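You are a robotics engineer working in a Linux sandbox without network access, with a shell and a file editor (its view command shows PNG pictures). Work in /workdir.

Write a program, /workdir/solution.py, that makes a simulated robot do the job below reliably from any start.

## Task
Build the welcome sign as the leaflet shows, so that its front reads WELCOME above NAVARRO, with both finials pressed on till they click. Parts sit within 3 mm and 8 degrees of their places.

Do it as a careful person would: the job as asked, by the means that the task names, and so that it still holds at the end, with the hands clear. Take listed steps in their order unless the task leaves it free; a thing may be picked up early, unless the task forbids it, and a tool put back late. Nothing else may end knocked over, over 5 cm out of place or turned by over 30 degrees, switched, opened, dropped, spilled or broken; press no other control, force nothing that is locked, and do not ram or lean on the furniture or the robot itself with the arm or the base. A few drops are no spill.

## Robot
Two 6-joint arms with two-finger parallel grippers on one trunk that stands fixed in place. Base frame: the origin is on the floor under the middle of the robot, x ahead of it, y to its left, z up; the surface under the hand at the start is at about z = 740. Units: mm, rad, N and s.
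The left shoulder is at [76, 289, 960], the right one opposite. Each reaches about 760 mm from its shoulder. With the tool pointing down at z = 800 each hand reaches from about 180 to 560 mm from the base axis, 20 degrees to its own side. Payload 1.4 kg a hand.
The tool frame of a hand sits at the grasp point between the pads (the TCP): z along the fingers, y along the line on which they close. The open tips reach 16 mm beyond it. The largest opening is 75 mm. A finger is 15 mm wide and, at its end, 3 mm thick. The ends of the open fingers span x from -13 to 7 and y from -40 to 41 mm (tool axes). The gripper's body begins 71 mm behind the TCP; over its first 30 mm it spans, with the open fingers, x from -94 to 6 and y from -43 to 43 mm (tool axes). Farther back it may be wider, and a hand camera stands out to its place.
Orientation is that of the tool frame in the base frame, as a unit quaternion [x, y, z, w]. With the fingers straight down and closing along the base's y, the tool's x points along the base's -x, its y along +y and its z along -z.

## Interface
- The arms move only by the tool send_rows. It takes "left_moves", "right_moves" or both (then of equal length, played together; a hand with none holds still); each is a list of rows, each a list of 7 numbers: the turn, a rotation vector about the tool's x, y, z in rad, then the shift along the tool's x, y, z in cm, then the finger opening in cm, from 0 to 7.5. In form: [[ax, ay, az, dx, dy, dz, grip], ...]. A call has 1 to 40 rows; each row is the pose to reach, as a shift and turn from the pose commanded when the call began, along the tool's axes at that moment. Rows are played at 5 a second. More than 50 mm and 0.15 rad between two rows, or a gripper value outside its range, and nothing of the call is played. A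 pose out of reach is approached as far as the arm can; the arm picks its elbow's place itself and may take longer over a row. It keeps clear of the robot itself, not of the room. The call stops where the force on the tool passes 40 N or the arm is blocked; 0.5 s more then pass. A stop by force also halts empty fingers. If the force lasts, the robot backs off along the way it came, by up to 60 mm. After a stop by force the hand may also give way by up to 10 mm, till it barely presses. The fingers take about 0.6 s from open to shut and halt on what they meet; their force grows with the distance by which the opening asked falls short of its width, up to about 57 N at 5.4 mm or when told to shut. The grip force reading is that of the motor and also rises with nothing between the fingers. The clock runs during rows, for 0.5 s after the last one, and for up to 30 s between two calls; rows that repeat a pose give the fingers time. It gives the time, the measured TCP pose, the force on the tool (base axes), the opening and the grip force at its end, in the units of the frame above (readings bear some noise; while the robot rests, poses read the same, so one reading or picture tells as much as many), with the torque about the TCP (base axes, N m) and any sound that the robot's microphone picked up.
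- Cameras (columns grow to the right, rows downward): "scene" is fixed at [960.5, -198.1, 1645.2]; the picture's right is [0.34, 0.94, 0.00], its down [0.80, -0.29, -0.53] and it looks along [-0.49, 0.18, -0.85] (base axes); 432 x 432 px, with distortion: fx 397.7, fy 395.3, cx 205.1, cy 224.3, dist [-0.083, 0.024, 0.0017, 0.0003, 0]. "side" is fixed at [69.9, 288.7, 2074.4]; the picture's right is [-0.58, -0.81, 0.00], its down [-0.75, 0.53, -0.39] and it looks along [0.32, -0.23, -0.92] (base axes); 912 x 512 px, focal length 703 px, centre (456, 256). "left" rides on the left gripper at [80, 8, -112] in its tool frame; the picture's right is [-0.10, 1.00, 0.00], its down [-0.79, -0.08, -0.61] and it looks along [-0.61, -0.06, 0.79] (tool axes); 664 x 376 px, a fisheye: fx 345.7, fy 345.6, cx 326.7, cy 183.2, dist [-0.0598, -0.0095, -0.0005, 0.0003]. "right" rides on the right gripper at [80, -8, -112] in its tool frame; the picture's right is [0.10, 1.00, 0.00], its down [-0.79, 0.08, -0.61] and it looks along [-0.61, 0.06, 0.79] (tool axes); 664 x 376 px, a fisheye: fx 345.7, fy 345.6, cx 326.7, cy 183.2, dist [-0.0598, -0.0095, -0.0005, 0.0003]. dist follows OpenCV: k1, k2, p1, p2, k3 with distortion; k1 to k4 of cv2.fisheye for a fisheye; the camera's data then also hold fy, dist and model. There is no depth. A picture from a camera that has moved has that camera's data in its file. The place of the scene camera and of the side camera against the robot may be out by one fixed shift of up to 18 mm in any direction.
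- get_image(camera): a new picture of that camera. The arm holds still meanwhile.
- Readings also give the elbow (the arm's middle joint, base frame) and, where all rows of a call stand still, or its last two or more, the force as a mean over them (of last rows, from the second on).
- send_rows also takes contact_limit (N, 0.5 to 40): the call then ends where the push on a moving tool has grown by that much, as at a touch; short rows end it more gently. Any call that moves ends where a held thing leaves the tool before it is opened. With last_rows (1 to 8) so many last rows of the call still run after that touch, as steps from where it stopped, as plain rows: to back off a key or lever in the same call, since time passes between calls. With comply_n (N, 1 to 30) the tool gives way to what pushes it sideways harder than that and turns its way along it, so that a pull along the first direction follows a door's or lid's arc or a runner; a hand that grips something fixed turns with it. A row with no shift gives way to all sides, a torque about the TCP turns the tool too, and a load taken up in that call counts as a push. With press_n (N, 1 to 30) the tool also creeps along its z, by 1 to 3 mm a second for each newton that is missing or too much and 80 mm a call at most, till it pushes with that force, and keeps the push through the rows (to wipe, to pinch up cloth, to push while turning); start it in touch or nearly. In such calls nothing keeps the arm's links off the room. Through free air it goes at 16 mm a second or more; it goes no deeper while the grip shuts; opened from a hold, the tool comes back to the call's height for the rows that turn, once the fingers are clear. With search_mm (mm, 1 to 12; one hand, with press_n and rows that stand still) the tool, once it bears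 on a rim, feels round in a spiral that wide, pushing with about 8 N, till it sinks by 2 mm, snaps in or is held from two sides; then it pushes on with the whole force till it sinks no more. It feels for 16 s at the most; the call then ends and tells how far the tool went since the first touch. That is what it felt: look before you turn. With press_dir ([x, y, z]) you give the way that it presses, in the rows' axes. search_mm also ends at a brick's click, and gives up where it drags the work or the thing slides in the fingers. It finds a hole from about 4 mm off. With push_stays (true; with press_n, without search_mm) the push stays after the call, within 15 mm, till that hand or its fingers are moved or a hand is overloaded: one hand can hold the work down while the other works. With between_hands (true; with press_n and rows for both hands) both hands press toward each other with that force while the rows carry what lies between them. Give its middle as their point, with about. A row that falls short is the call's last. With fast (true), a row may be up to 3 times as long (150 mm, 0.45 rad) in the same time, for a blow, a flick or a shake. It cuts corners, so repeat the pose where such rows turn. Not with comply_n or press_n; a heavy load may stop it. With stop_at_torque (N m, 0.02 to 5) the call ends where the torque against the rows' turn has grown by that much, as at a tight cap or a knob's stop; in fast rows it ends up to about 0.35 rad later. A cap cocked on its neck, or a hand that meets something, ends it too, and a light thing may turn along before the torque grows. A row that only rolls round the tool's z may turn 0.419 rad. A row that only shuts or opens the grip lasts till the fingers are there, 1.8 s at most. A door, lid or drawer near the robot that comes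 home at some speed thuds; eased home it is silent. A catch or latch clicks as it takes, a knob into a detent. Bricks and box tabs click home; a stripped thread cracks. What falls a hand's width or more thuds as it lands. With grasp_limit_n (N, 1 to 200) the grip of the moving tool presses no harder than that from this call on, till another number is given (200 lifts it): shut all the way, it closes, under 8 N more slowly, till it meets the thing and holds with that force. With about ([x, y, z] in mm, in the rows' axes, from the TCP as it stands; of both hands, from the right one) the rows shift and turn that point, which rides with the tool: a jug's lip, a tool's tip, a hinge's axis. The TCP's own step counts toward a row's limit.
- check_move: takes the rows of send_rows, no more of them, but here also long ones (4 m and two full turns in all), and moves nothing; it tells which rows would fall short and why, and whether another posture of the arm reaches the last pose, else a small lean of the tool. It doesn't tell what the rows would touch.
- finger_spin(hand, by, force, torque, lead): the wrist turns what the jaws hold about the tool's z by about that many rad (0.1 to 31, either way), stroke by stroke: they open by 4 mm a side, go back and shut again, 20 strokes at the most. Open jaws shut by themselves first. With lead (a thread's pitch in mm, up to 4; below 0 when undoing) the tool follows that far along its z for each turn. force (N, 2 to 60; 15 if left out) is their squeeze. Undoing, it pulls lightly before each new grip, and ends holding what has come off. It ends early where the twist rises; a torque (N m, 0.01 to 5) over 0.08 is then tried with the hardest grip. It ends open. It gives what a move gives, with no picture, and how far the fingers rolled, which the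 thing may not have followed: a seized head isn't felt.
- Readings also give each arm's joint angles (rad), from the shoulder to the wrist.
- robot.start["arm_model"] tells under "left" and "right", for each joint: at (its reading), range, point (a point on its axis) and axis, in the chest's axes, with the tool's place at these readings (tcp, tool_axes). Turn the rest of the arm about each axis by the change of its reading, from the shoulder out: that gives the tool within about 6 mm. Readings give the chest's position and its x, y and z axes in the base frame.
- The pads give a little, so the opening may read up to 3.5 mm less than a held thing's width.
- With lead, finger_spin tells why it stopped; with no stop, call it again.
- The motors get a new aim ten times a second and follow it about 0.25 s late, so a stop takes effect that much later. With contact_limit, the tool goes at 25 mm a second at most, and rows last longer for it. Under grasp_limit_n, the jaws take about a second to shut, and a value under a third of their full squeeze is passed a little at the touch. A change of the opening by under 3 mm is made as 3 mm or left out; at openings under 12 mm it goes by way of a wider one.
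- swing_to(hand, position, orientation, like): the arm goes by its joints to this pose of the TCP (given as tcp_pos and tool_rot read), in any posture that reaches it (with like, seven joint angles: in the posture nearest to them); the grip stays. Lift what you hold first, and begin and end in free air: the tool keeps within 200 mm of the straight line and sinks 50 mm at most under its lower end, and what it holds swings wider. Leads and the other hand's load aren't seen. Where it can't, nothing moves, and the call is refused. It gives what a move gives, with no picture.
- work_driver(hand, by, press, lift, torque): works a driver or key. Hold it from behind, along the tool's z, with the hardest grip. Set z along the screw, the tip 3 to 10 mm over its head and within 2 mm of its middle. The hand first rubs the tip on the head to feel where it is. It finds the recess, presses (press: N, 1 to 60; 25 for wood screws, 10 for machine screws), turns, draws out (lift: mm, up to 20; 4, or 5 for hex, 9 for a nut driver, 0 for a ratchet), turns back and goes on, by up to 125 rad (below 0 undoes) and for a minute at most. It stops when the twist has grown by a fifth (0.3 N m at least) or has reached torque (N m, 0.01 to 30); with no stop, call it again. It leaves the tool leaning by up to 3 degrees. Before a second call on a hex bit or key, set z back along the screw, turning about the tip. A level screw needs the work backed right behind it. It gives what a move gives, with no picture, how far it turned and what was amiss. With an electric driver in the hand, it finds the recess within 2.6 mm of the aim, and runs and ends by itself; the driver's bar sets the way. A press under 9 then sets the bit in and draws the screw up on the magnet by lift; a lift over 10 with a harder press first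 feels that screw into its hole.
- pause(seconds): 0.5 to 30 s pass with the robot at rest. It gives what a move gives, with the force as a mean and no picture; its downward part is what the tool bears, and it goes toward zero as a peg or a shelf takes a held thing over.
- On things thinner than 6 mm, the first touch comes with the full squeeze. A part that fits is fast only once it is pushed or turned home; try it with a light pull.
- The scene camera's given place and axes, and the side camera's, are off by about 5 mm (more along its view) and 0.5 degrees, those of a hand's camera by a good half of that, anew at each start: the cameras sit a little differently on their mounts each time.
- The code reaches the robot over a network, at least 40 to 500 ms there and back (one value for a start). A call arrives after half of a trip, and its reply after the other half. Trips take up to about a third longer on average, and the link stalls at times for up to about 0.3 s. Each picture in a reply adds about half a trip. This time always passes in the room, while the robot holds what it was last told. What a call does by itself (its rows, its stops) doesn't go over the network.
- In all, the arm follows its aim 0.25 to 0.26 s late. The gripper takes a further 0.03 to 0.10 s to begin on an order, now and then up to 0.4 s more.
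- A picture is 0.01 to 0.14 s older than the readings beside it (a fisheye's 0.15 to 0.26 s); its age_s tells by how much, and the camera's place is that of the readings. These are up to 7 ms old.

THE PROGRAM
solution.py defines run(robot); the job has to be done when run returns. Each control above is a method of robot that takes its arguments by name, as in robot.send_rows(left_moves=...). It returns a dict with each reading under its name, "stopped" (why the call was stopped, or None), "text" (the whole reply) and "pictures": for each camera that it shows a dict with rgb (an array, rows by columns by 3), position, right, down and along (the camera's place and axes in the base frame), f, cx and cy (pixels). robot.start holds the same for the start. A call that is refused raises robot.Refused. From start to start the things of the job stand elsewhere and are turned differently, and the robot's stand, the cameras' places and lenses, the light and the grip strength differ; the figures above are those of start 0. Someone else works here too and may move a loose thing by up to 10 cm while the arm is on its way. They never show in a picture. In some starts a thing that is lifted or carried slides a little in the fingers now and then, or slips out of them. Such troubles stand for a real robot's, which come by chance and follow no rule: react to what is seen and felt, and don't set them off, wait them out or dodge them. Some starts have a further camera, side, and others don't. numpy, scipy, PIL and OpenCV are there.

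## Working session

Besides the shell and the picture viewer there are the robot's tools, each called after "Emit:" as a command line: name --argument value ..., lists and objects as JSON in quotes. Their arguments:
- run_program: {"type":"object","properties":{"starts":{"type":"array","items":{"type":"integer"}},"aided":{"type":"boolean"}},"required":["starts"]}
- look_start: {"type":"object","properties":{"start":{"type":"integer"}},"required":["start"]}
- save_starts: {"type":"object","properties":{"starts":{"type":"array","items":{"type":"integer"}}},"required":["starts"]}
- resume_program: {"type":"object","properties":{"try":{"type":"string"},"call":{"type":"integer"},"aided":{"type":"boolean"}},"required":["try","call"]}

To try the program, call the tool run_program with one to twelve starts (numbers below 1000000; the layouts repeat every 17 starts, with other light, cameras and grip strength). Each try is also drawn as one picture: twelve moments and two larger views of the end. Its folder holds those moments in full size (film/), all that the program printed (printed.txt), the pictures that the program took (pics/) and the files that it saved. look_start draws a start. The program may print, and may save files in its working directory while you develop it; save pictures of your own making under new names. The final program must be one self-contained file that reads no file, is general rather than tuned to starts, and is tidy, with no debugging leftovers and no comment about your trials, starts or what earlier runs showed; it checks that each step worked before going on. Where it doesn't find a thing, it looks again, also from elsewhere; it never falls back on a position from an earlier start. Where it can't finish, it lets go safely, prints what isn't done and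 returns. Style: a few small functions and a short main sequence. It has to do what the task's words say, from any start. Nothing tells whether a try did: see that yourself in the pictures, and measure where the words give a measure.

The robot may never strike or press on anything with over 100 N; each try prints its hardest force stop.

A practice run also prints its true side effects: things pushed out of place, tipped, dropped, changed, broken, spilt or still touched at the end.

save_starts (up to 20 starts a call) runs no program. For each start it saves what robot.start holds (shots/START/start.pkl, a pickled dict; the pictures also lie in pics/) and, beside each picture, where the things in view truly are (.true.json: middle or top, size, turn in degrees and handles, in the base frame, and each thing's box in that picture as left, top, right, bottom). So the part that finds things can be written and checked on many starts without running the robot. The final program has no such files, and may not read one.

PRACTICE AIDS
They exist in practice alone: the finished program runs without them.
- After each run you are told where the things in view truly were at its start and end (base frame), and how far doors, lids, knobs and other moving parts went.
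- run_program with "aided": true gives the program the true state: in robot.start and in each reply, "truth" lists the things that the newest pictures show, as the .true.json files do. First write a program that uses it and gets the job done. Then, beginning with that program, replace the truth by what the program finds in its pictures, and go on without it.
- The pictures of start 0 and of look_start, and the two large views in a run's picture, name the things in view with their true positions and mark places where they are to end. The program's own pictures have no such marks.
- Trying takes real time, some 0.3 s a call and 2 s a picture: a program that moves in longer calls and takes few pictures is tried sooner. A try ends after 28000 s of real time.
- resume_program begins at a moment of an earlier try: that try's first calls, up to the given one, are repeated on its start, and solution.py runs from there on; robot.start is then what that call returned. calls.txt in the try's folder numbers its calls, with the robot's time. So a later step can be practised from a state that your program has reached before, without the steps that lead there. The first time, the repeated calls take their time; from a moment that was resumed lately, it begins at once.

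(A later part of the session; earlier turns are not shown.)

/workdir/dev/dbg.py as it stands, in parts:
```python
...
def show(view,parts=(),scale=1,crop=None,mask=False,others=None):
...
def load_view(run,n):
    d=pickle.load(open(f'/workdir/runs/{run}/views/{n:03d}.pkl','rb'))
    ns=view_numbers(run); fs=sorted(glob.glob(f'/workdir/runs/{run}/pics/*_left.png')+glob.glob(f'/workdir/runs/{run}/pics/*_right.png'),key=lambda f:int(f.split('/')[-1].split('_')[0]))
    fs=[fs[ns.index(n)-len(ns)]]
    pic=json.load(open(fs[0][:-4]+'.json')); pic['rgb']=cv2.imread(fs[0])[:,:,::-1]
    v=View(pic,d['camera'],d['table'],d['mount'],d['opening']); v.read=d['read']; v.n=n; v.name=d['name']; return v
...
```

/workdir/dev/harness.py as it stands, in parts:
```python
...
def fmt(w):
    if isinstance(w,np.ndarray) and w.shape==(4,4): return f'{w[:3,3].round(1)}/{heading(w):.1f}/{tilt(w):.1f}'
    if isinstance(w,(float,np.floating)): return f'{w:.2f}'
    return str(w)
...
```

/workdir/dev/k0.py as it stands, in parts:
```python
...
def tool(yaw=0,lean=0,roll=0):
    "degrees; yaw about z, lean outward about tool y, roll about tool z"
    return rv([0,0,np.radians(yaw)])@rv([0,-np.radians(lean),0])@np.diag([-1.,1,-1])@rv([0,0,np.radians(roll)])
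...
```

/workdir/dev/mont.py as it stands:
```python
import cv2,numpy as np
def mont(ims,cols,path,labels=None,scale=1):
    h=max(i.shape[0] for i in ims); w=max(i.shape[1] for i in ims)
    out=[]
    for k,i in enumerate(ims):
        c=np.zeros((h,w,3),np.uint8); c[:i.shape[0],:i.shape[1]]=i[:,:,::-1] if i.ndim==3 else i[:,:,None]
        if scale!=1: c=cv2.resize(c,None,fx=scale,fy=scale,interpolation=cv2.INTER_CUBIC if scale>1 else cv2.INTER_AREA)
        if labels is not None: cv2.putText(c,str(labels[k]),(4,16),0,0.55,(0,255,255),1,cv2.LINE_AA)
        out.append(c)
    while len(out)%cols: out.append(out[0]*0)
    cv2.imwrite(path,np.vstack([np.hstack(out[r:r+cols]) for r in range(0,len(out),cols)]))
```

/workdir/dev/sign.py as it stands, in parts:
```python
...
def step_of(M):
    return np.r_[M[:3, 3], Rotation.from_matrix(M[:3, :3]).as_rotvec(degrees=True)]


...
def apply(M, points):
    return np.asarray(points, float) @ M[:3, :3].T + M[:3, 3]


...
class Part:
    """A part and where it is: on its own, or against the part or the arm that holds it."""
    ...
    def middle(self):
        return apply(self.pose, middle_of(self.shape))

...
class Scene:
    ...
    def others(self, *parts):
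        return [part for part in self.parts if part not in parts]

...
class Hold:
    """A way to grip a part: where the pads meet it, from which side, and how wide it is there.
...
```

```bash
cd /workdir; cat src/50_*.py src/60_*.py
```

```text
# ---------------------------------------------------------------- the scene

ROWS = "NAVARRO", "WELCOME"


@functools.lru_cache(maxsize=None)
def hand_points(opening):
    """Points on the fingers and the gripper's body, in the tool frame."""
    z, back, thick = np.array(FINGER[::-1]).T
    rings = [(x, side * (opening / 2 + y), at) for at in (16, 8, 0, -8, -16, -26, -38, -50, -62)
             for x in np.linspace(min(np.interp(at, z, back), -11), 6.5, 4)
             for y in (0, np.interp(at, z, thick)) for side in (-1, 1)]
    return np.vstack([rings, skin(np.array([-44, 0, -110]), np.array([53, 50, 41]), 18)])


CAMERA_POINTS = skin(np.array([0, 2, -9]), np.array([20, 19, 16]), 12)


def on_map(chart, points):
    """A map's values under the points."""
    return chart[np.clip(np.int32((points[..., 1] - MAP_Y[0]) / CELL), 0, len(MAP_Y) - 1),
                 np.clip(np.int32((points[..., 0] - MAP_X[0]) / CELL), 0, len(MAP_X) - 1)]


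def depth_in(mask):
    """How far each place lies inside the mask, in mm; below 0 outside it."""
    inside, outside = (cv2.distanceTransform(np.uint8(m), cv2.DIST_L2, 5) for m in (mask, ~mask))
    return np.clip(inside - outside, -200, 200) * CELL


class Scene:
    """The arms, the table and the parts on it."""

    def __init__(self, arms, base):
        self.arms, self.base = arms, Part(BASE, base)
        self.parts, self.last_seen = [self.base], None
        self.from_edge = self.from_leaflet = None

    def chart(self, views):
        """Maps the table's top, and the leaflet that stands on it."""
        green = cv2.morphologyEx(np.uint8(column_map(views, GREEN, [0]) > 0.5), cv2.MORPH_OPEN, np.ones((5, 5)))
        outline = max(cv2.findContours(green, cv2.RETR_EXTERNAL, cv2.CHAIN_APPROX_SIMPLE)[0], key=cv2.contourArea)
        table = cv2.fillConvexPoly(np.zeros_like(green), cv2.convexHull(outline), 1) > 0
        paper = table & (green == 0) & (cv2.blur(column_map(views, WHITE, [0]), (31, 31)) > 0.2)
        self.from_edge = depth_in(table)
        self.from_leaflet = -depth_in(cv2.morphologyEx(np.uint8(paper), cv2.MORPH_OPEN, np.ones((35, 35))) > 0)

    def all(self, shape):
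        return [part for part in self.parts if part.shape is shape]

    def others(self, *parts):
        return [part for part in self.parts if part not in parts]

    def incomplete(self):
        return [shape.name for shape in STOCK if shape is not HOLDER and lacking(self.parts, shape)]

    def name_letters(self):
        """Shares out the sign's letters among the blocks so that their scores agree best."""
        blocks, letters = self.all(BLOCK), "".join(ROWS)
        scores = [[block.scores[list(GLYPHS).index(letter)] for letter in letters] for block in blocks]
        for block, letter in zip(*linear_sum_assignment(np.reshape(scores, (-1, len(letters))), maximize=True)):
            blocks[block].letter = letters[letter]

    def forget(self, part):
        log("lost", part, part.pose)
        self.last_seen = part.middle
        for other in self.parts:
            if other.host is part:
                other.put(other.pose)
        self.parts.remove(part)

    def review(self, view):
        """Forgets the parts that are gone from their places."""
        for part in self.others(self.base):
            if not isinstance(part.host, Arm) and gone(view, part, self.others(part)):
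                self.forget(part)

    def room(self, points, ignore=()):
        """How far the nearest of the points is from the table, the leaflet and the parts."""
        height = points[:, 2] - TABLE
        room = height.min()
        if self.from_leaflet is not None:
            room = min(room, (on_map(self.from_leaflet, points) + 0.25 * height).min())
        low, high = points.min(0) - 30, points.max(0) + 30
        for part in self.others(*ignore):
            reach = np.linalg.norm(part.shape.solids[0].half) + 40
            if (low - reach < part.middle).all() and (part.middle < high + reach).all():
                room = min(room, distances(points, part).min())
        return room

    def room_for_hand(self, arm, tool, opening, ignore=()):
        points = np.vstack([hand_points(round(opening)), apply(arm.mount, CAMERA_POINTS)])
        if arm.held:
            points, ignore = np.vstack([points, apply(arm.held.local, arm.held.shape.points)]), (*ignore, arm.held)
        return self.room(apply(tool, points), ignore)


def way_over(arm, goal, height):
    """Joint angles, row by row, that take the tool up to a height, across, and down to the goal."""
    stops = [arm.goal, *(shift(z=max(height - M[2, 3], 0)) @ M for M in (arm.goal, goal)), goal]
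    corners = np.array([arm.joints(stop) for stop in stops])
    lengths = [max(np.linalg.norm(a[:3, 3] - b[:3, 3]) / pace, np.abs(qa - qb).max() / 7) + 1e-3
               for a, b, qa, qb, pace in zip(stops, stops[1:], corners, corners[1:], (25, 42, 25))]
    along = eased(int(1.5 * sum(lengths)) + 1) * sum(lengths)
    return np.array([np.interp(along, np.cumsum([0] + lengths), joint) for joint in corners.T]).T


def travel(scene, arm, goal):
    """Takes the hand to a pose by the lowest way that clears everything, with the other hand at rest."""
    for other in scene.arms:
        if other is not arm and goal is not arm.rest and other.goal is not other.rest:
            travel(scene, other, other.rest)
    opening = arm.opening if arm.held else max(arm.opening, arm.grip)
    ends = [(M[:3, 3], scene.room_for_hand(arm, M, opening) - 3) for M in (arm.goal, goal)]
    best = (-np.inf, None)
    for height in np.arange(min(arm.goal[2, 3], goal[2, 3]), 1060, 25):
        angles = way_over(arm, goal, height)
        tools = [arm.tool_at(q) for q in np.vstack([angles, (angles[1:] + angles[:-1]) / 2])]
        spare = min(scene.room_for_hand(arm, tool, opening)
                    - min(20, *(room + 0.4 * np.linalg.norm(tool[:3, 3] - end) for end, room in ends)) for tool in tools)
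        best = max(best, (spare, angles), key=lambda option: option[0])
        if spare >= 0:
            break
    arm.goal = goal
    arm.play([*best[1], best[1][-1]])


def outlook(scene, arm, point, swerve=0.0):
    """A tool pose from which the camera looks down on a point as steeply as it can, or None."""
    yaw = np.degrees(np.arctan2(point[1] - 300 * arm.side, point[0] - 60)) + swerve
    for height, lean in itertools.product((HIGH - 20, HIGH + 20), range(-22, 45, 4)):
        near, far = (looking_at(arm, point, yaw, lean, distance)[2, 3] for distance in (0, 1))
        goal = looking_at(arm, point, yaw, lean, (height - near) / (far - near))
        if arm.leeway(goal) > 5 and scene.room_for_hand(arm, goal, OPEN) > 20:
            return goal


def look_at(scene, arm, points, swerve=0.0):
    """Views of these points, with the fingers wide open."""
    views, arm.grip = [], OPEN
    for point in points:
        goal = outlook(scene, arm, np.array([max(point[0], 270), point[1], TABLE]), swerve * DICE.uniform(-1, 1))
        if goal is not None:
            travel(scene, arm, goal)
            views.append(arm.look())
    return views


def look_everywhere(scene, scatter):
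    grid = np.array([(350, -190, 0), (350, -50, 0), (330, 130, 0), (210, 110, 0), (210, -50, 0), (210, -190, 0), (20, -120, 0)])
    return [view for arm in scene.arms for view in look_at(
        scene, arm, apply(scene.base.pose, (grid + DICE.uniform(-scatter, scatter, grid.shape)) * [-arm.side, 1, 0]), scatter / 2)]


def look_around(scene, point):
    arm = scene.arms[int(point[1] < 0)]
    return look_at(scene, arm, point + np.array([(0, 0, 0), (-50, 80, 0), (70, 0, 0), (-50, -80, 0)]), 20)


def locate_base(scene, views):
    others = scene.others(scene.base)
    for view in best_views(views, BASE, scene.base.pose)[:3]:
        fit = Fit([view], BASE, scene.base.pose, (5, 5, 2, 0.4, 0.4, 2), others)
        fit = fit if fit.good(0.65, 120) else find_base(view, (5, 5, 2, 0.4, 0.4, 2), others)
        if fit and fit.good(0.65, 120):
            return scene.base.put(level(fit.pose, TABLE + 26))


def survey(scene):
    """Looks for the parts whose places are not known, until all are found."""
    for attempt in range(5):
        if not scene.incomplete():
            return scene.name_letters()
        near = attempt == 0 and scene.last_seen is not None
        views = look_around(scene, scene.last_seen) if near else look_everywhere(scene, 15 * attempt)
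        if scene.from_edge is None:
            scene.chart(views)
        locate_base(scene, views)
        for view in views:
            scene.review(view)
        find_parts(views, scene.parts, np.float32((scene.from_edge > 0) & (scene.from_leaflet > -10) & (MAP_X < 840)))
    if scene.incomplete():
        raise Stuck("could not find every " + " and ".join(scene.incomplete()))
    scene.name_letters()
# ---------------------------------------------------------------- choosing an arm, a hold and a way

PAD = np.array([-3.0, 0.0, 9.0])


class Hold:
    """A way to grip a part: where the pads meet it, from which side, and how wide it is there.

    Only a hold that is final suits the part's place in the sign.
    """

    def __init__(self, pad, yaw, lean, width, cost, final=False, roll=0.0):
        self.grip = aim(pad, yaw, lean) @ turn(z=roll) @ shift(*-PAD)
        self.width, self.opening, self.cost, self.final = width, width + 16, cost, final


def holds_around(centre, reach, yaw, width, cost):
    """Holds from all round a closing axis, with the pads drawn toward the hand."""
    return [Hold(np.array(centre) - aim(centre, yaw, lean)[:3, 2] * reach, yaw, lean, width, cost) for lean in range(-165, 181, 15)]


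def slot_pinch(y, lean):
    """The hold on what lies between two slots, with a fingertip's corner as deep in each as it goes."""
    slope = np.tan(np.radians(lean))
    depth = SLOT[1] / (slope + 1 / slope)
    corner = np.array([0, y - SLOT[1] / 2 + depth * slope, -depth])
    return Hold(corner + aim(corner, 90, lean)[:3, :3] @ (PAD - [6.5, 0, 16]), 90, lean, 2 * PITCH - SLOT[0], abs(lean - 30) / 10, True)


HOLDS = {
    BLOCK: [Hold((0, 0, 40), 90, lean, 32, abs(lean - 25) / 10 + 12 * (lean > 35), True) for lean in range(15, 46, 5)]
    + [hold for yaw in (0, 90, 180, 270) for hold in holds_around((0, 0, 23), (10, 6, 18), yaw, 32 if yaw % 180 else 16, 2)],
    POST: [Hold((0, 0, 62), 90, lean, 24, abs(lean - 22) / 10, True) for lean in range(15, 41, 5)]
    + holds_around((0, 0, 58), (4, 4, 10), 90, 24, 2)
    + [Hold((0, 0, 103), yaw, lean, 10, 3) for yaw in range(0, 90, 15) for lean in range(10, 80, 10)],
    FINIAL: [Hold((0, 0, BALL_Z), 90, lean, 2 * BALL, abs(lean - 20) / 10, True) for lean in range(10, 36, 5)]
    + [Hold((0, 0, BALL_Z), 90, lean, 2 * BALL, 2 + abs(roll) / 15, roll=roll) for lean in range(-135, 136, 10) for roll in (-30, 0, 30)],
    RAIL: [slot_pinch(0, lean) for lean in range(25, 46, 5)],
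    BASE: [slot_pinch(-ROW_Y, lean) for lean in range(25, 51, 5)]}


def hover_over(shape, where, tool):
    """The pose short of a grip from which the camera sees the part, with the fingers clear above it."""
    back = tool @ shift(z=-15)
    tips = apply(back, [(6.5, 0, 16), (-11, 0, 16)])[:, 2].min()
    return shift(z=max(apply(where, shape.points)[:, 2].max() + 14 - tips, 15)) @ back


def free_places(scene, part, keep_clear=()):
    """Poses on the table where the part would rest with room around it."""
    shape, rail = part.shape, part.shape is RAIL
    free = np.uint8((scene.from_edge > (8 if rail else 25)) & (scene.from_leaflet > 20))
    for other in [*scene.others(part), *keep_clear]:
        outline = (apply(other.pose, other.shape.points)[:, :2] - [MAP_X[0], MAP_Y[0]]) / CELL
        cv2.fillConvexPoly(free, cv2.convexHull(np.int32(outline.round())), 0)
    room = depth_in(free > 0)
    facings = [np.eye(4)] + ([FORWARD, BACKWARD] if tilt(part.pose) > 45 else [])
    spine = np.c_[np.linspace(-160, 160, 17) * rail, np.zeros((17, 2))]
    x, y, yaw = DICE.uniform((230, -480, -np.pi), (620, 480, np.pi), (80000 if rail else 8000, 3)).T
    along = np.stack([x[:, None] + spine[:, 0] * np.cos(yaw)[:, None], y[:, None] + spine[:, 0] * np.sin(yaw)[:, None]], -1)
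    roomy = np.flatnonzero(on_map(room, along).min(1) > (28 if rail else 42 if len(facings) == 1 else 70))
    return [shift(x[i], y[i], TABLE) @ turn(z=np.degrees(yaw[i])) @ resting(shape, facings[i % len(facings)])
            for i in roomy[:2000 // len(shape.turns)]]


class Route:
    """The cheapest chain of grips that takes a part to its target, by way of places on the table.

    Without a target, any of the places will do. arm, hold, start and end tell the first move.
    """

    def __init__(self, scene, part, target=None, places=(), tolls=0.0):
        self.scene, self.part, self.aimed = scene, part, target is not None
        self.poses = np.array([part.pose, *places] + [target] * self.aimed)[:, None] @ part.shape.turns
        self.options = list(itertools.product(scene.arms, HOLDS[part.shape]))
        self.tolls = np.zeros(len(self.poses))
        self.tolls[1:1 + len(places)] = tolls
        self.costs = np.stack([self.reach_costs(arm, hold) for arm, hold in self.options], -1)
        self.total, checked = np.inf, set()
        while len(checked) < 1000:
            total, chain = self.cheapest()
            if total == np.inf:
                return
            if checked.issuperset(chain):
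                self.total, self.arrives = total, len(chain) == 2
                self.arm, self.hold = self.options[chain[0][2]]
                self.start, self.end = (self.poses[entry[:2]] for entry in chain[:2])
                return
            for entry in set(chain) - checked:
                checked.add(entry)
                self.costs[entry] += self.room_cost(*entry)

    def __bool__(self):
        return bool(self.total < np.inf)

    def reach_costs(self, arm, hold):
        """What this arm and hold cost at each pose, going by the joints and the table alone."""
        tools = self.poses @ hold.grip
        costs = np.full(tools.shape[:2], np.inf, np.float32)
        usable = (tools[..., 2, 2] < -0.2) & ((tools @ arm.mount)[..., 2, 3] > TABLE + 16)
        usable[-1] &= hold.final or not self.aimed
        leeway = arm.leeway(tools[usable])
        costs[usable] = np.where(leeway > 1, hold.cost + 5 * ramp(leeway, 22, 1) ** 2, np.inf)
        return costs

    def room_cost(self, place, variant, option):
        (arm, hold), where = self.options[option], self.poses[place, variant]
        tool = where @ hold.grip
        hover = hover_over(self.part.shape, where, tool)
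        if self.aimed and place == len(self.poses) - 1:
            clear = self.scene.room_for_hand(arm, tool, hold.width, [self.part, self.scene.base, *self.scene.all(RAIL)]) > -3
            return 0 if clear and arm.leeway(np.array([tool, shift(z=20) @ tool])).min() > 8 else np.inf
        room = min(self.scene.room_for_hand(arm, blend(tool, hover, t), hold.opening, [self.part]) for t in (0, 0.5, 1))
        return 6 * ramp(room, 12, 2) if room > 2 and arm.leeway(hover) > -3 else np.inf

    def cheapest(self):
        """The cost of the cheapest way, and the (place, variant, option) of each pick and each put on it."""
        costs = self.costs.min(1)
        totals, trail, chains = np.r_[0, np.full(len(costs) - 1, np.inf)], [], []
        for _ in range(4 if self.aimed and len(costs) > 2 else 1):
            picks = totals[:, None] + costs
            puts = picks.min(0) + costs + 15 + self.tolls[:, None]
            trail.append((picks.argmin(0), puts.argmin(1)))
            totals = np.r_[np.inf, puts.min(1)[1:]]
            place, chain = len(costs) - 1 if self.aimed else totals.argmin(), []
            total = totals[place]
            for sources, options in trail[::-1]:
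                option = options[place]
                chain = [(p, self.costs[p, :, option].argmin(), option) for p in (sources[option], place)] + chain
                place = sources[option]
            chains.append((total, chain))
        return min(chains, key=lambda found: found[0])


def route_to(scene, parts, target):
    """The first of these parts that can go straight to the target with ease, else the cheapest way of any."""
    for part in parts:
        route = Route(scene, part, target)
        if route.total < 36:
            return route
    routes = []
    for part in parts:
        places = free_places(scene, part)
        routes.append(Route(scene, part, target, places, [np.linalg.norm(p[:2, 3] - part.middle[:2]) / 200 for p in places]))
    return min(routes, key=lambda route: route.total)


def route_aside(scene, part, keep_clear):
    """The way to a handy free place that is clear of these parts."""
    places = free_places(scene, part, keep_clear)
    handy = np.array([330, 0] if part.shape is RAIL else [420, np.sign(part.middle[1]) * 330])
    tolls = [np.linalg.norm(p[:2, 3] - handy) / 40 + np.abs(np.cos(np.radians(heading(p)))) * 4 for p in places]
    return Route(scene, part, None, places, tolls)


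def base_move(scene):
    """Where to draw the base so that both hands reach all of it, and the poses it passes; None if it lies well."""
    start, best = scene.base.pose, (np.inf, None)
    fixed = scene.all(HOLDER) + scene.all(POST)
    goals = [shift(x, y, TABLE + 26) @ turn(z=yaw) for x in range(440, 530, 20) for y in range(-60, 101, 20) for yaw in (-100, -90, -80)]
    for goal in [start] + goals:
        cost = max(goal[0, 3] - 450, 0) * 1.5 + abs(goal[1, 3]) * 0.4 + abs(heading(goal) + 90) + 55 * (goal is not start)
        if cost < best[0] and on_map(scene.from_edge, apply(goal, BASE.points)).min() > 20:
            passed = [Part(BASE, blend(start, goal, share)) for share in np.linspace(0.1, 1, 8)] if goal is not start else []
            cost += sum(1000 if part in fixed else 25 for part in in_the_way(scene, passed))
            best = min(best, (cost, passed), key=lambda option: option[0])
    return best[1]


def in_the_way(scene, passed):
    return [part for part in scene.others(scene.base) if any(
        distances(apply(part.pose, part.shape.points), ghost).min() < min(12, distances(apply(part.pose, part.shape.points), scene.base).min() - 1)
        for ghost in passed)]
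```

```bash
cd /workdir; cat src/70_*.py src/80_*.py; cat dev/harness.py dev/v.py dev/dbg.py dev/build.sh
```

```text
# ---------------------------------------------------------------- taking and leaving parts

DOWN = np.array([0.0, 0.0, -1.0])


def sight(scene, view, part, doubt, shape=None, axes=np.eye(3), least=0.5):
    """Corrects a part's pose from a view; False if the view does not show it there."""
    shape = shape or part.shape
    others = [other for other in scene.others(part) if not (other.shape is POST and shape is not part.shape)]
    fit = Fit([view], shape, part.pose, doubt, others, axes)
    log("   sight", part, step_of(inv(part.pose) @ fit.pose), fit.share, fit.count)
    if fit.good(least, 18):
        part.put(fit.pose, part.host)
    return fit.good(least, 18)


def sight_held(scene, arm, view):
    """Corrects the held part's pose in the hand, where it may have slid."""
    axes = view.tool[:3, :3]
    if not (sight(scene, view, arm.held, (2, 0.7, 2, 0.7, 3, 0.7), axes=axes, least=0.6)
            or sight(scene, view, arm.held, (5, 1, 5, 3, 12, 3), axes=axes)):
        raise Trouble(f"the {arm.held} is not seen in the hand")


def sight_base(scene, view, shape=BASE):
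    scene.base.put(level(scene.base.pose, TABLE + 26))
    if not sight(scene, view, scene.base, (3, 3, 2, 0.4, 0.4, 1), shape):
        raise Trouble("the base is not where it was")


def find_again(scene, view, part):
    """Makes sure of a loose part, and of a block's letter, from close by."""
    if part is scene.base:
        return sight_base(scene, view)
    if not sight(scene, view, part, (4, 4, 1, 0.7, 0.7, 2 if part.shape is RAIL else 7)):
        scene.forget(part)
        raise Trouble(f"the {part} is not where it was")
    if part.shape is BLOCK:
        letter = part.letter
        part.scores = part.scores + letter_scores(view, part.pose, scene.others(part))
        scene.name_letters()
        if part.letter != letter:
            raise Trouble(f"the {letter} reads {part.letter} from close by")
    scene.review(view)


def take(scene, route):
    """Grips the part where it stands."""
    arm, part, hold = route.arm, route.part, route.hold
    log("take", part, arm.name, route.start, "lean", 180 - tilt(route.start @ hold.grip), "to", route.end, route.arrives)
    part.put(route.start)
    arm.grip = hold.opening
    travel(scene, arm, hover_over(part.shape, part.pose, part.pose @ hold.grip))
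    arm.settle(arm.goal)
    find_again(scene, arm.look(), part)
    grip = part.pose @ hold.grip
    if np.linalg.norm(grip[:3, 3] - (route.start @ hold.grip)[:3, 3]) > 12 or scene.room_for_hand(arm, grip, hold.opening, [part]) < -2:
        raise Trouble(f"the {part} has to be taken another way")
    pinch = part.shape in (BASE, RAIL)
    arm.feel((shift(z=10) @ grip, NO_FORCE, row_count(arm.goal, grip, 20)), (grip, DOWN * 2 * pinch, 3), calm=5 + 3 * pinch, shake=0.5)
    log("   at grip", step_of(inv(arm.pose) @ grip))
    arm.set_grip(0)
    log("   gripped", arm.opening, step_of(inv(arm.pose) @ grip))
    if abs(arm.opening + 1 - hold.width) > 2.5:
        raise Trouble(f"the fingers closed to {arm.opening:.0f} mm on the {part}")
    part.put(arm.pose @ nudge(step_of(inv(arm.pose) @ grip) * [1, 0, 1, 0, 1, 0]) @ inv(hold.grip), arm)
    arm.held = part


def lift(scene, arm):
    arm.move(shift(z=30) @ arm.goal, 12)
    sight_held(scene, arm, arm.look())


def let_go(arm, spare, host=None):
    """Takes the strain out of the arm, opens the fingers by a little and draws them off upward."""
    part = arm.held
    arm.feel((arm.pose, NO_FORCE, 2), shake=0.4, calm=3)
    part.put(part.pose, host)
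    arm.held = None
    arm.set_grip(arm.opening + spare)
    arm.move(shift(z=hover_over(part.shape, part.pose, arm.goal)[2, 3] - arm.goal[2, 3] + 8) @ arm.goal, 10)


def put_down(scene, arm, where):
    """Sets the held part on the table."""
    part = arm.held
    travel(scene, arm, shift(z=25) @ where @ inv(part.local))
    sight_held(scene, arm, arm.look())
    arm.settle(shift(z=8) @ where @ inv(part.local))
    arm.feel((where @ inv(part.local), 2 * DOWN, 5), shake=0.4, calm=5)
    let_go(arm, 14)
    part.put(shift(z=where[2, 3] - part.pose[2, 3]) @ part.pose)


def relocate(scene, route):
    take(scene, route)
    lift(scene, route.arm)
    put_down(scene, route.arm, route.end)


def draw_base(scene, route):
    """Slides the base over the table."""
    arm = route.arm
    take(scene, route)
    goal = route.end @ inv(scene.base.local)
    pull = 4 * unit(goal[:3, 3] - arm.goal[:3, 3]) + DOWN
    arm.feel((arm.goal, pull, 3), (goal, pull, row_count(arm.goal, goal, 12)), shake=0, calm=1)
    let_go(arm, 16)
    locate_base(scene, look_at(scene, arm, [scene.base.middle]))


# ---------------------------------------------------------------- seating parts in the sign

def line_up(scene, arm, host, offset, shape=None):
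    """Brings the held part to a pose against its host, going by the camera."""
    part = arm.held
    travel(scene, arm, shift(z=10) @ host.pose @ offset @ inv(part.local))
    for attempt in range(4):
        view = arm.look()
        if host is scene.base:
            sight_base(scene, view, shape or BASE)
        elif not sight(scene, view, host, (3, 3, 2, 1, 0.4, 1), shape):
            raise Trouble(f"the {host} is not where it was")
        sight_held(scene, arm, view)
        miss = step_of(inv(host.pose @ offset) @ part.pose)
        log("   miss", miss)
        if attempt and np.linalg.norm(miss[:3]) < 2.5:
            return
        arm.settle(host.pose @ offset @ inv(part.local))


def short_of(part, host, local):
    """How far a part stands above its seat."""
    return (inv(host.pose @ local) @ part.pose)[2, 3]


def slide_in(scene, arm, host, local):
    """Sets a corner of a block or post into its hole, slides it to the hole's corner, rights it and pushes it home."""
    part = arm.held
    half, depth, pitch, roll = ((16, 8), SLOT_DEPTH, 12, 5) if part.shape is BLOCK else ((7.8, 7.8), TENON, 10, 10)
    corner = np.array([half[0], -half[1], 0])

    def tipped(x, y, z, share=1.0):
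        return local @ shift(*corner + [x, y, z + depth]) @ turn(x=pitch * share, y=roll * share) @ shift(*-corner)

    def step(offset, push, rows):
        return host.pose @ offset @ inv(part.local), host.pose[:3, :3] @ push, rows

    line_up(scene, arm, host, tipped(-2.5, 4, 5))
    lever = apply(part.pose, corner) - arm.pose[:3, 3]
    arm.feel(step(tipped(-2.5, 4, -2), (0, 0, -1.5), 4), step(tipped(0.4, 3, -2.5), (1.2, 0, -1.5), 5),
             step(tipped(0.4, -0.4, -3.5), (1, -1.5, -2), 6), step(tipped(0.3, -0.3, -7, 0), (0.5, -0.7, -2.5), 9),
             step(local, (0, 0, -4), 5), lever=lever, calm=6)


def lower_rail(scene, arm, host, local):
    """Lowers the rail over both pins."""
    part, above = arm.held, 22 + PIN_END + 2
    line_up(scene, arm, host, local @ shift(z=above + 5), BASE_WITH_POSTS)
    goal = host.pose @ local @ inv(part.local)
    arm.feel((shift(z=above - 6) @ goal, DOWN, 12), calm=4)
    log("   rail on pins", step_of(inv(host.pose @ local) @ part.pose))
    if short_of(part, host, local) < above - 4:
        arm.feel((goal, 4 * DOWN, 14), calm=6)


def press_finial(scene, arm, host, local):
    """Starts a finial on its pin and presses it till it clicks."""
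    part, above = arm.held, PIN_END + 2
    line_up(scene, arm, host, local @ shift(z=above + 4), RAIL_WITH_PINS)
    goal = host.pose @ local @ inv(part.local)
    arm.feel((shift(z=above - 5) @ goal, 2 * DOWN, 10), calm=4)
    log("   finial on pin", step_of(inv(host.pose @ local) @ part.pose))


SEATING = {BLOCK: (slide_in, 5.5), POST: (slide_in, 12), RAIL: (lower_rail, 14), FINIAL: (press_finial, 10)}


def seat(scene, arm, host, local):
    """Puts the held part into its place in the sign, lets go and checks that it sits there."""
    part = arm.held
    method, spare = SEATING[part.shape]
    for _ in range(5):
        method(scene, arm, host, local)
        log("   seated?", step_of(inv(host.pose @ local) @ part.pose))
        if short_of(part, host, local) < 3:
            part.put(host.pose @ local, arm)
            let_go(arm, spare, host)
            part.local = local
            return check_seat(scene, arm.look(), part)
        arm.move(shift(z=25) @ arm.pose, 10)
    raise Trouble(f"the {part} does not go into its place")


def check_seat(scene, view, part):
    """Raises Trouble, and counts the part as loose, unless the view shows it in its place."""
    host, local = part.host, part.local
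    sight_base(scene, view) if host is scene.base else sight(scene, view, host, (3, 3, 2, 1, 0.4, 1))
    if not sight(scene, view, part, (1.5, 1.5, 2, 2, 2, 2)):
        scene.forget(part)
        raise Trouble(f"the {part} is not in its place")
    miss = step_of(inv(local) @ part.local)
    log("   sits", part, miss)
    if abs(miss[2]) > 2.5 or np.abs(miss[3:5]).max() > 7:
        part.put(part.pose)
        raise Trouble(f"the {part} does not sit right")
    part.local = local
# ---------------------------------------------------------------- the job

def row(word, host, y):
    return [(BLOCK, letter, host, shift(PITCH * (i - 3), y, -SLOT_DEPTH)) for i, letter in enumerate(word)]


STEPS = (  # in the leaflet's order: the part, its letter, what it goes into, and where
    row(ROWS[0], BASE, -ROW_Y) + [(POST, "", BASE, shift(x, ROW_Y, -TENON)) for x in (POST_X, -POST_X)]
    + [(RAIL, "", BASE, shift(0, ROW_Y, SHOULDER - TENON + 22))] + [(FINIAL, "", RAIL, shift(x)) for x in (-POST_X, POST_X)]
    + row(ROWS[1], RAIL, 0))


def steps_left(scene):
    return [(shape, letter, host, local) for shape, letter, host, local in STEPS if not any(
        part.host and part.host.shape is host and np.linalg.norm(part.local[:3, 3] - local[:3, 3]) < 10 for part in scene.all(shape))]


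def bring_base_near(scene):
    """Takes one step toward having the base within easy reach; True once it is."""
    passed = base_move(scene)
    for part in in_the_way(scene, passed):
        route = route_aside(scene, part, passed)
        if route:
            return relocate(scene, route)
    route = Route(scene, scene.base, passed[-1].pose) if passed and not in_the_way(scene, passed) else None
    if route:
        draw_base(scene, route)
    return True


def advance(scene):
    """Makes the next move of the assembly; True once none is left."""
    if not steps_left(scene):
        return True
    shape, letter, host, local = steps_left(scene)[0]
    host = scene.all(host)[0]
    loose = sorted((part for part in scene.all(shape) if part.letter == letter and not part.host), key=lambda part: -part.middle[1])
    route = loose and route_to(scene, loose, host.pose @ local)
    if not route:
        raise Stuck(f"no hand can bring the {shape.name} {letter} to its place")
    if not route.arrives:
        return relocate(scene, route)
    take(scene, route)
    lift(scene, route.arm)
    seat(scene, route.arm, host, inv(host.pose) @ route.end)


def recover(scene):
    """Frees the hands after a step that went wrong."""
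    for arm in scene.arms:
        if arm.held:
            scene.forget(arm.held) if arm.held is not scene.base else scene.base.put(scene.base.pose)
            arm.held = None
        if arm.grip == 0:
            arm.set_grip(min(arm.opening + 14, OPEN))
            arm.move(shift(z=50) @ arm.pose, 15)


def persist(scene, task):
    """Repeats a task until it tells that it is done."""
    troubles = 0
    while troubles < 25:
        try:
            survey(scene)
            if task(scene):
                return
        except Trouble as trouble:
            troubles += 1
            log("TROUBLE", trouble)
            recover(scene)
    raise Stuck("too many steps went wrong")


def run(robot):
    arms = [Arm(robot, "left", 1), Arm(robot, "right", -1)]
    scene = Scene(arms, calibrate(arms))
    persist(scene, bring_base_near)
    persist(scene, advance)
    for arm in arms:
        travel(scene, arm, arm.rest)
"development wrapper: logging, call counting, saved views"
import sys; sys.path.insert(0,'/workdir/dev')
from dbg import *
import os
class Wrap:
    def __init__(s,robot,n=0): s._r=robot; s.start=robot.start; s.Refused=robot.Refused; s.n=n; s.t=0; s.truth=robot.start.get('truth')
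    def __getstate__(s): return {'n':s.n}
    def __getattr__(s,name):
        if name.startswith('_'): raise AttributeError(name)
        def f(**kw):
            s.n+=1
            try: r=getattr(s._r,name)(**kw)
            except s.Refused as e: print(f'[{s.n}] REFUSED',name,e); raise
            s.t=r.get('t',s.t); s.truth=r.get('truth',s.truth)
            extra={k:v for k,v in r.items() if k not in KNOWN and 'allow a turn' not in k and 'mean force' not in k}
            extra={k:v for k,v in extra.items() if not k.startswith('stopped')}
            if r['stopped'] or extra: print(f'[{s.n}] {name} stopped={str(r["stopped"])[:110]} {str(extra)[:170]}')
            return r
        return f
KNOWN={'stopped','text','t','pictures','taken','truth','chest position','chest axes'}|{h+k for h in('left','right') for k in ('_tcp_pos','_tool_rot','_ft_force','_wrist_torque','_gripper_width','_finger_force','_joint angles','_elbow')}
W=None
def fmt(w):
    if isinstance(w,np.ndarray) and w.shape==(4,4): return f'{w[:3,3].round(1)}/{heading(w):.1f}/{tilt(w):.1f}'
    if isinstance(w,(float,np.floating)): return f'{w:.2f}'
    return str(w)
def log(*w): print(f'[{W.n} {W.t:.0f}s]',*map(fmt,w),flush=True)
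def setup(robot,n=0):
    global W
    W=Wrap(robot,n); sign.log=log
    old=Arm.look; os.makedirs('views',exist_ok=True)
    def look(arm):
        v=old(arm); v.n=W.n
        pickle.dump(dict(camera=v.camera,table=arm.table,mount=arm.mount,opening=arm.opening,name=arm.name,read=v.read),open(f'views/{W.n:03d}.pkl','wb')); return v
    Arm.look=look
    return W
def save(name,obj): pickle.dump((W.n,obj),open(f'{name}.pkl','wb')); log('saved',name)
def restore(path,robot):
    n,obj=pickle.load(open(path,'rb')); w=setup(robot,n); return w,obj
import traceback
def checkpoints():
    "saves the scene before each task step as sNNN.pkl (NNN = call number)"
    for name in ('advance','bring_base_near'):
        def wrap(f,name=name):
            def g(scene):
                pickle.dump((W.n,scene),open(f's{W.n:04d}.pkl','wb')); log('==',name,len(steps_left(scene)))
                if len(steps_left(scene))<=STOP[0]: raise Stuck('stop for dev')
                return f(scene)
            return g
        setattr(sign,name,wrap(getattr(sign,name)))
STOP=[-1]
def resumed(robot,run,n):
    w,scene=restore(f'/workdir/runs/{run}/s{n:04d}.pkl',robot)
    for a in scene.arms: a.robot=w
    checkpoints(); return w,scene
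def quiet(f,*a):
    "prints to a file only; the last lines go to the reply"
    import contextlib
    with open('log.txt','w',buffering=1) as out, contextlib.redirect_stdout(out):
        try: f(*a)
        except Stuck as e: print('STUCK',e)
        except Exception: traceback.print_exc(file=out)
    L=open('log.txt').read().splitlines()
    print('\n'.join(l[:150] for l in [l for l in L[:-2] if 'TROUBLE' in l or 'not done' in l][-8:]+L[-2:]))
"python3 v.py run n1 n2 ... : montage of logged views"
from harness import *
import sys
run=sys.argv[1]; ns=[int(a) for a in sys.argv[2:]]
al=view_numbers(run)
if len(ns)==2 and ns[1]<0: ns=[n for n in al if n>=ns[0]][:-ns[1]]
mont([show(load_view(run,n)) for n in ns],2 if len(ns)<5 else 3,'/workdir/tmp/a.png',ns,1 if len(ns)<5 else .75)
import sys; sys.path.insert(0,'/workdir/dev')
from sign import *
import sign, pickle, time
from mont import mont
np.set_printoptions(precision=2,suppress=True,linewidth=170)
def camera_of(pic): return pose(Rotation.from_matrix(np.array([pic['right'],pic['down'],pic['along']]).T).as_matrix(),pic['position'])
def show(view,parts=(),scale=1,crop=None,mask=False,others=None):
    im=(np.clip(view.rgb*view.balance*0.5,0,1)**0.8*255).astype(np.uint8)
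    if mask: im[view.clear<128]=im[view.clear<128]//2+np.uint8([0,0,90])
    im=cv2.resize(im,None,fx=scale,fy=scale,interpolation=cv2.INTER_CUBIC)
    for p in parts:
        s=Scan(view,p.shape,p.pose,[o for o in (parts if others is None else others) if o is not p],2)
        if not s.count: continue
        o,w=s.peaks()
        for u,a,b in zip(s.pixels,o,w):
            c=(0,255,255) if abs(a)<0.8 and b>0.3 else (255,0,255)
            x,y=np.int32(((u+0.5)*scale-0.5).round())
            im[max(y,0):y+1+(scale>1),max(x,0):x+1+(scale>1)]=c
    if crop is not None:
        c,w,h=crop; u,v=np.int32(view.project(np.array(c,float))*scale)
        u=np.clip(u-w//2,0,im.shape[1]-w); v=np.clip(v-h//2,0,im.shape[0]-h); im=im[v:v+h,u:u+w]
    return np.ascontiguousarray(im[::-1,::-1])
import json,glob
def load_view(run,n):
    d=pickle.load(open(f'/workdir/runs/{run}/views/{n:03d}.pkl','rb'))
    ns=view_numbers(run); fs=sorted(glob.glob(f'/workdir/runs/{run}/pics/*_left.png')+glob.glob(f'/workdir/runs/{run}/pics/*_right.png'),key=lambda f:int(f.split('/')[-1].split('_')[0]))
    fs=[fs[ns.index(n)-len(ns)]]
    pic=json.load(open(fs[0][:-4]+'.json')); pic['rgb']=cv2.imread(fs[0])[:,:,::-1]
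    v=View(pic,d['camera'],d['table'],d['mount'],d['opening']); v.read=d['read']; v.n=n; v.name=d['name']; return v
def view_numbers(run): return sorted(int(f[-20:].split('/')[-1][:-4]) for f in glob.glob(f'/workdir/runs/{run}/views/*.pkl'))
def top_view(scene,extra=()):
    im=np.zeros(scene.from_edge.shape+(3,),np.uint8); im[scene.from_edge>0]=(40,90,40); im[scene.from_leaflet<0]=(160,160,160)
    im=np.ascontiguousarray(im.transpose(1,0,2)[::-1,::-1])
    px=lambda P: np.int32(np.c_[len(MAP_Y)-1-(P[:,1]-MAP_Y[0])/CELL,len(MAP_X)-1-(P[:,0]-MAP_X[0])/CELL].round())
    for p in list(scene.parts)+list(extra):
        P=px(apply(p.pose,p.shape.points)); cv2.polylines(im,[cv2.convexHull(P)],True,(255,60,60) if p in extra else (255,255,255))
        if p.letter: cv2.putText(im,p.letter,tuple(int(c) for c in P.mean(0)+[-5,-6]),0,.45,(255,255,0))
    return im
import copyreg
def _shape(n): return getattr(sign,n)
copyreg.pickle(Shape,lambda s:(_shape,([k for k,v in vars(sign).items() if v is s][0],)))
#!/bin/bash
cd /workdir/src; python3 - <<'PY'
import glob
open('/workdir/dev/sign.py','w').write('\n\n'.join(open(f).read().strip('\n')+'\n' for f in sorted(glob.glob('[0-9]*.py'))))
PY
```

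```bash
cd /workdir; cat runs/017_start4/log.txt | tail -50 | cut -c1-170; ls runs/017_start4 runs/017_start4/views; cat > dev/t18.py <<'E'
from harness import *
run='017_start4'
n,scene=pickle.load(open(f'/workdir/runs/{run}/s0213.pkl','rb'))
ims=[]
for k in (218,221,223):
    try: v=load_view(run,k)
    except Exception as e: print(k,e); continue
    ims.append(show(v,scale=2,crop=(apply(v.tool,[0,0,30]),700,700)))
mont(ims,3,'/workdir/tmp/a.png',None,1)
E
cd dev; python3 t18.py
```

```text
[175 326s]    sight letter R [-0.06 -0.08 -0.2  -0.33  0.04  0.05] 0.83 47
[175 326s]    miss [-1.21  3.84 12.16 -0.23  0.56  0.48]
[176 330s]    settled [ 0.31 -0.56  0.42] [ 0.01 -0.06  0.12 -0.36  0.1  -0.04]
[177 330s]    sight base [ 0.08  0.14  0.    0.19 -0.06 -0.06] 0.63 295
[177 330s]    sight letter R [-0.02  0.09 -0.17 -0.26 -0.02  0.04] 0.90 48
[177 330s]    miss [-0.73 -0.46 -0.58 -0.34  0.3   0.01]
[178 338s]    seated? [-0.04 -1.22 -0.66 -0.35 -0.02  0.06]
[182 343s]    sight base [-0.59 -0.55 -0.1   0.14 -0.14  0.21] 0.65 350
[182 343s]    sight letter R [ 0.66  0.41 -0.21  1.03 -0.02 -0.06] 1.00 52
[182 343s]    sits letter R [ 0.66  0.41 -0.21  1.03 -0.02 -0.06]
[182 343s] == advance 13
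[182 343s] take letter O right [ 559.2 -256.   739.9]/-87.3/0.1 lean 25.10 to [ 388.2 -129.9  754.1]/-92.3/0.2 True
[184 349s]    settled [ 0.26  0.02 -0.23] [ 0.01 -0.04 -0.07 -0.01 -0.07 -0.08]
[185 349s]    sight letter O [ 0.75  0.46 -1.99  0.96 -0.57 -1.01] 0.90 70
[186 352s]    at grip [1.83 0.49 1.22 0.06 0.3  0.02]
[187 354s]    gripped 31.00 [1.57 0.38 1.58 0.06 0.3  0.02]
[189 356s]    sight letter O [ 0.36 -0.35 -0.86 -0.96 -0.28  0.01] 0.96 50
[191 360s]    sight base [ 0.92  0.09 -1.09  0.06 -0.2  -0.25] 0.65 272
[191 360s]    sight letter O [-0.05 -0.25  0.31  0.29  0.03  0.09] 0.76 50
[191 360s]    miss [-1.14  3.21 12.32  0.45  0.5   0.49]
[192 363s]    settled [-0.1   0.53 -0.21] [-0.01 -0.11  0.14 -0.31 -0.   -0.05]
[193 363s]    sight base [-0.31 -0.3  -0.61  0.24 -0.16  0.09] 0.55 255
[193 363s]    sight letter O [-0.01 -0.24  0.18  0.07  0.07  0.08] 0.82 50
[193 363s]    miss [ 1.11  0.21  0.27  0.09 -0.05 -0.03]
[194 371s]    seated? [ 0.37 -0.9  -0.33 -0.41  0.16  0.06]
[198 377s]    sight base [ 0.24 -0.45 -1.12  0.09 -0.26  0.04] 0.58 303
[198 377s]    sight letter O [ 0.01  0.51 -0.22  0.95 -0.26  0.06] 1.00 52
[198 377s]    sits letter O [ 0.01  0.51 -0.22  0.95 -0.26  0.06]
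[198 377s] == advance 12
[198 377s] take post left [591.9 272.1 749.1]/-88.4/0.7 lean 20.45 to [318.6 198.4 740. ]/-116.5/0.0 False
[201 387s]    settled [-0.43 -0.78  0.03] [ 0.08  0.13 -0.27  0.03 -0.    0.1 ]
[202 387s]    sight post [ 0.47  4.57  0.28  0.24 -0.07  1.01] 0.84 126
[203 391s]    at grip [ 0.61  0.34  0.76 -0.05  0.16 -0.33]
[204 393s]    gripped 23.20 [ 0.48 -0.38  0.37 -0.14  0.16 -0.2 ]
[206 394s]    sight post [ 0.23 -2.81 -1.32 -1.24  0.01  0.01] 0.75 107
[208 400s]    sight post [ 0.03  0.45 -0.36 -0.01 -0.04 -0.04] 0.76 107
[209 403s]    settled [-0.63 -0.53  0.49] [ 0.02  0.26 -0.55  0.3  -0.01  0.03]
[213 413s] == advance 12
[213 413s] take post right [316.3 198.8 740. ]/-26.6/0.8 lean 25.22 to [ 453.7 -169.5  750.6]/-92.4/0.3 True
[216 425s]    settled [ 0.04 -0.11 -0.32] [-0.05 -0.05  0.03 -0.18  0.2  -0.01]
[217 425s]    sight post [-1.45  4.35  0.33 -0.06 -0.33 -0.2 ] 0.75 117
[218 429s]    at grip [ 0.26 -0.07 -0.01 -0.21 -0.08 -0.17]
[219 431s]    gripped 23.20 [-1.28 -0.06 -1.06 -0.14  0.08 -0.02]
[221 432s]    sight post [-0.42  1.95  1.83  3.21  0.57  0.04] 0.61 93
[223 438s]    sight base [ 1.37  0.94 -2.67 -0.23 -0.42 -0.24] 0.97 109
[223 438s]    sight post [-0.03 -0.37  0.79  0.12  0.02  0.12] 0.55 91
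[223 438s]    sight post [ 0.2  -2.98 -6.35 -1.26 -0.09  0.45] 0.46 111
[223 438s] TROUBLE the post is not seen in the hand
[223 438s] lost post [ 457.8 -166.8  784.8]/-91.5/14.2
STUCK could not find every post
runs/017_start4:
calls.txt
film
film.png
log.txt
pics
printed.txt
s0148.pkl
s0165.pkl
s0182.pkl
s0198.pkl
s0213.pkl
solution.py
views

runs/017_start4/views:
152.pkl
156.pkl
158.pkl
160.pkl
165.pkl
169.pkl
173.pkl
175.pkl
177.pkl
182.pkl
185.pkl
189.pkl
191.pkl
193.pkl
198.pkl
202.pkl
206.pkl
208.pkl
217.pkl
221.pkl
223.pkl
227.pkl
229.pkl
231.pkl
233.pkl
236.pkl
238.pkl
240.pkl
242.pkl
244.pkl
246.pkl
248.pkl
251.pkl
253.pkl
255.pkl
257.pkl
259.pkl
261.pkl
263.pkl
266.pkl
268.pkl
270.pkl
272.pkl
274.pkl
276.pkl
278.pkl
281.pkl
283.pkl
285.pkl
287.pkl
289.pkl
291.pkl
293.pkl
296.pkl
298.pkl
300.pkl
302.pkl
304.pkl
306.pkl
308.pkl
311.pkl
313.pkl
315.pkl
317.pkl
319.pkl
321.pkl
323.pkl
326.pkl
328.pkl
330.pkl
332.pkl
334.pkl
336.pkl
338.pkl
341.pkl
343.pkl
345.pkl
347.pkl
349.pkl
351.pkl
353.pkl
218 [Errno 2] No such file or directory: '/workdir/runs/017_start4/views/218.pkl'
```

```bash
cd /workdir/dev; cat > t18.py <<'E'
from harness import *
run='017_start4'
ims=[]
n,scene=pickle.load(open(f'/workdir/runs/{run}/s0198.pkl','rb'))
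posts=scene.all(POST)
v=load_view(run,202)
p=min(posts,key=lambda p:np.linalg.norm(p.middle[:2]-[591.9,272.1]))
f=Fit([v],POST,p.pose,(4,4,1,.7,.7,7),scene.others(p)); print(f.share,f.count,fmt(f.pose))
ims.append(show(v,[Part(POST,f.pose)],scale=2,crop=(Part(POST,f.pose).middle,440,600)))
n,scene=pickle.load(open(f'/workdir/runs/{run}/s0213.pkl','rb'))
p=min(scene.all(POST),key=lambda p:np.linalg.norm(p.middle[:2]-[316,198]))
v=load_view(run,217)
f=Fit([v],POST,p.pose,(4,4,1,.7,.7,7),scene.others(p)); print(f.share,f.count,fmt(f.pose))
ims.append(show(v,[Part(POST,f.pose)],scale=2,crop=(Part(POST,f.pose).middle,440,600)))
for k,lean in ((206,20),(221,25),(223,25)):
    v=load_view(run,k)
    g=v.tool@inv(Hold((0,0,62),90,lean,24,0).grip)
    f=Fit([v],POST,g,(2,.7,2,.7,3,.7),[],v.tool[:3,:3]); print(f.share,f.count,step_of(inv(g)@f.pose))
    ims.append(show(v,[Part(POST,f.pose)],scale=2,crop=(Part(POST,f.pose).middle,440,600)))
mont(ims,3,'/workdir/tmp/a.png',None,1)
E
python3 t18.py
```

```text
0.8412698412698413 126 [596.5 271.8 749.5]/-87.4/0.8
0.7521367521367521 117 [316.9 203.4 740.4]/-116.8/0.4
0.7476635514018691 107 [ 0.24 -3.31 -1.83 -1.38  0.01  0.01]
0.6382978723404256 94 [-0.44  2.68  3.16  3.12  0.58  0.03]
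0.43119266055045874 109 [ 0.2  -3.24 -1.75 -1.87  0.04  0.06]
```

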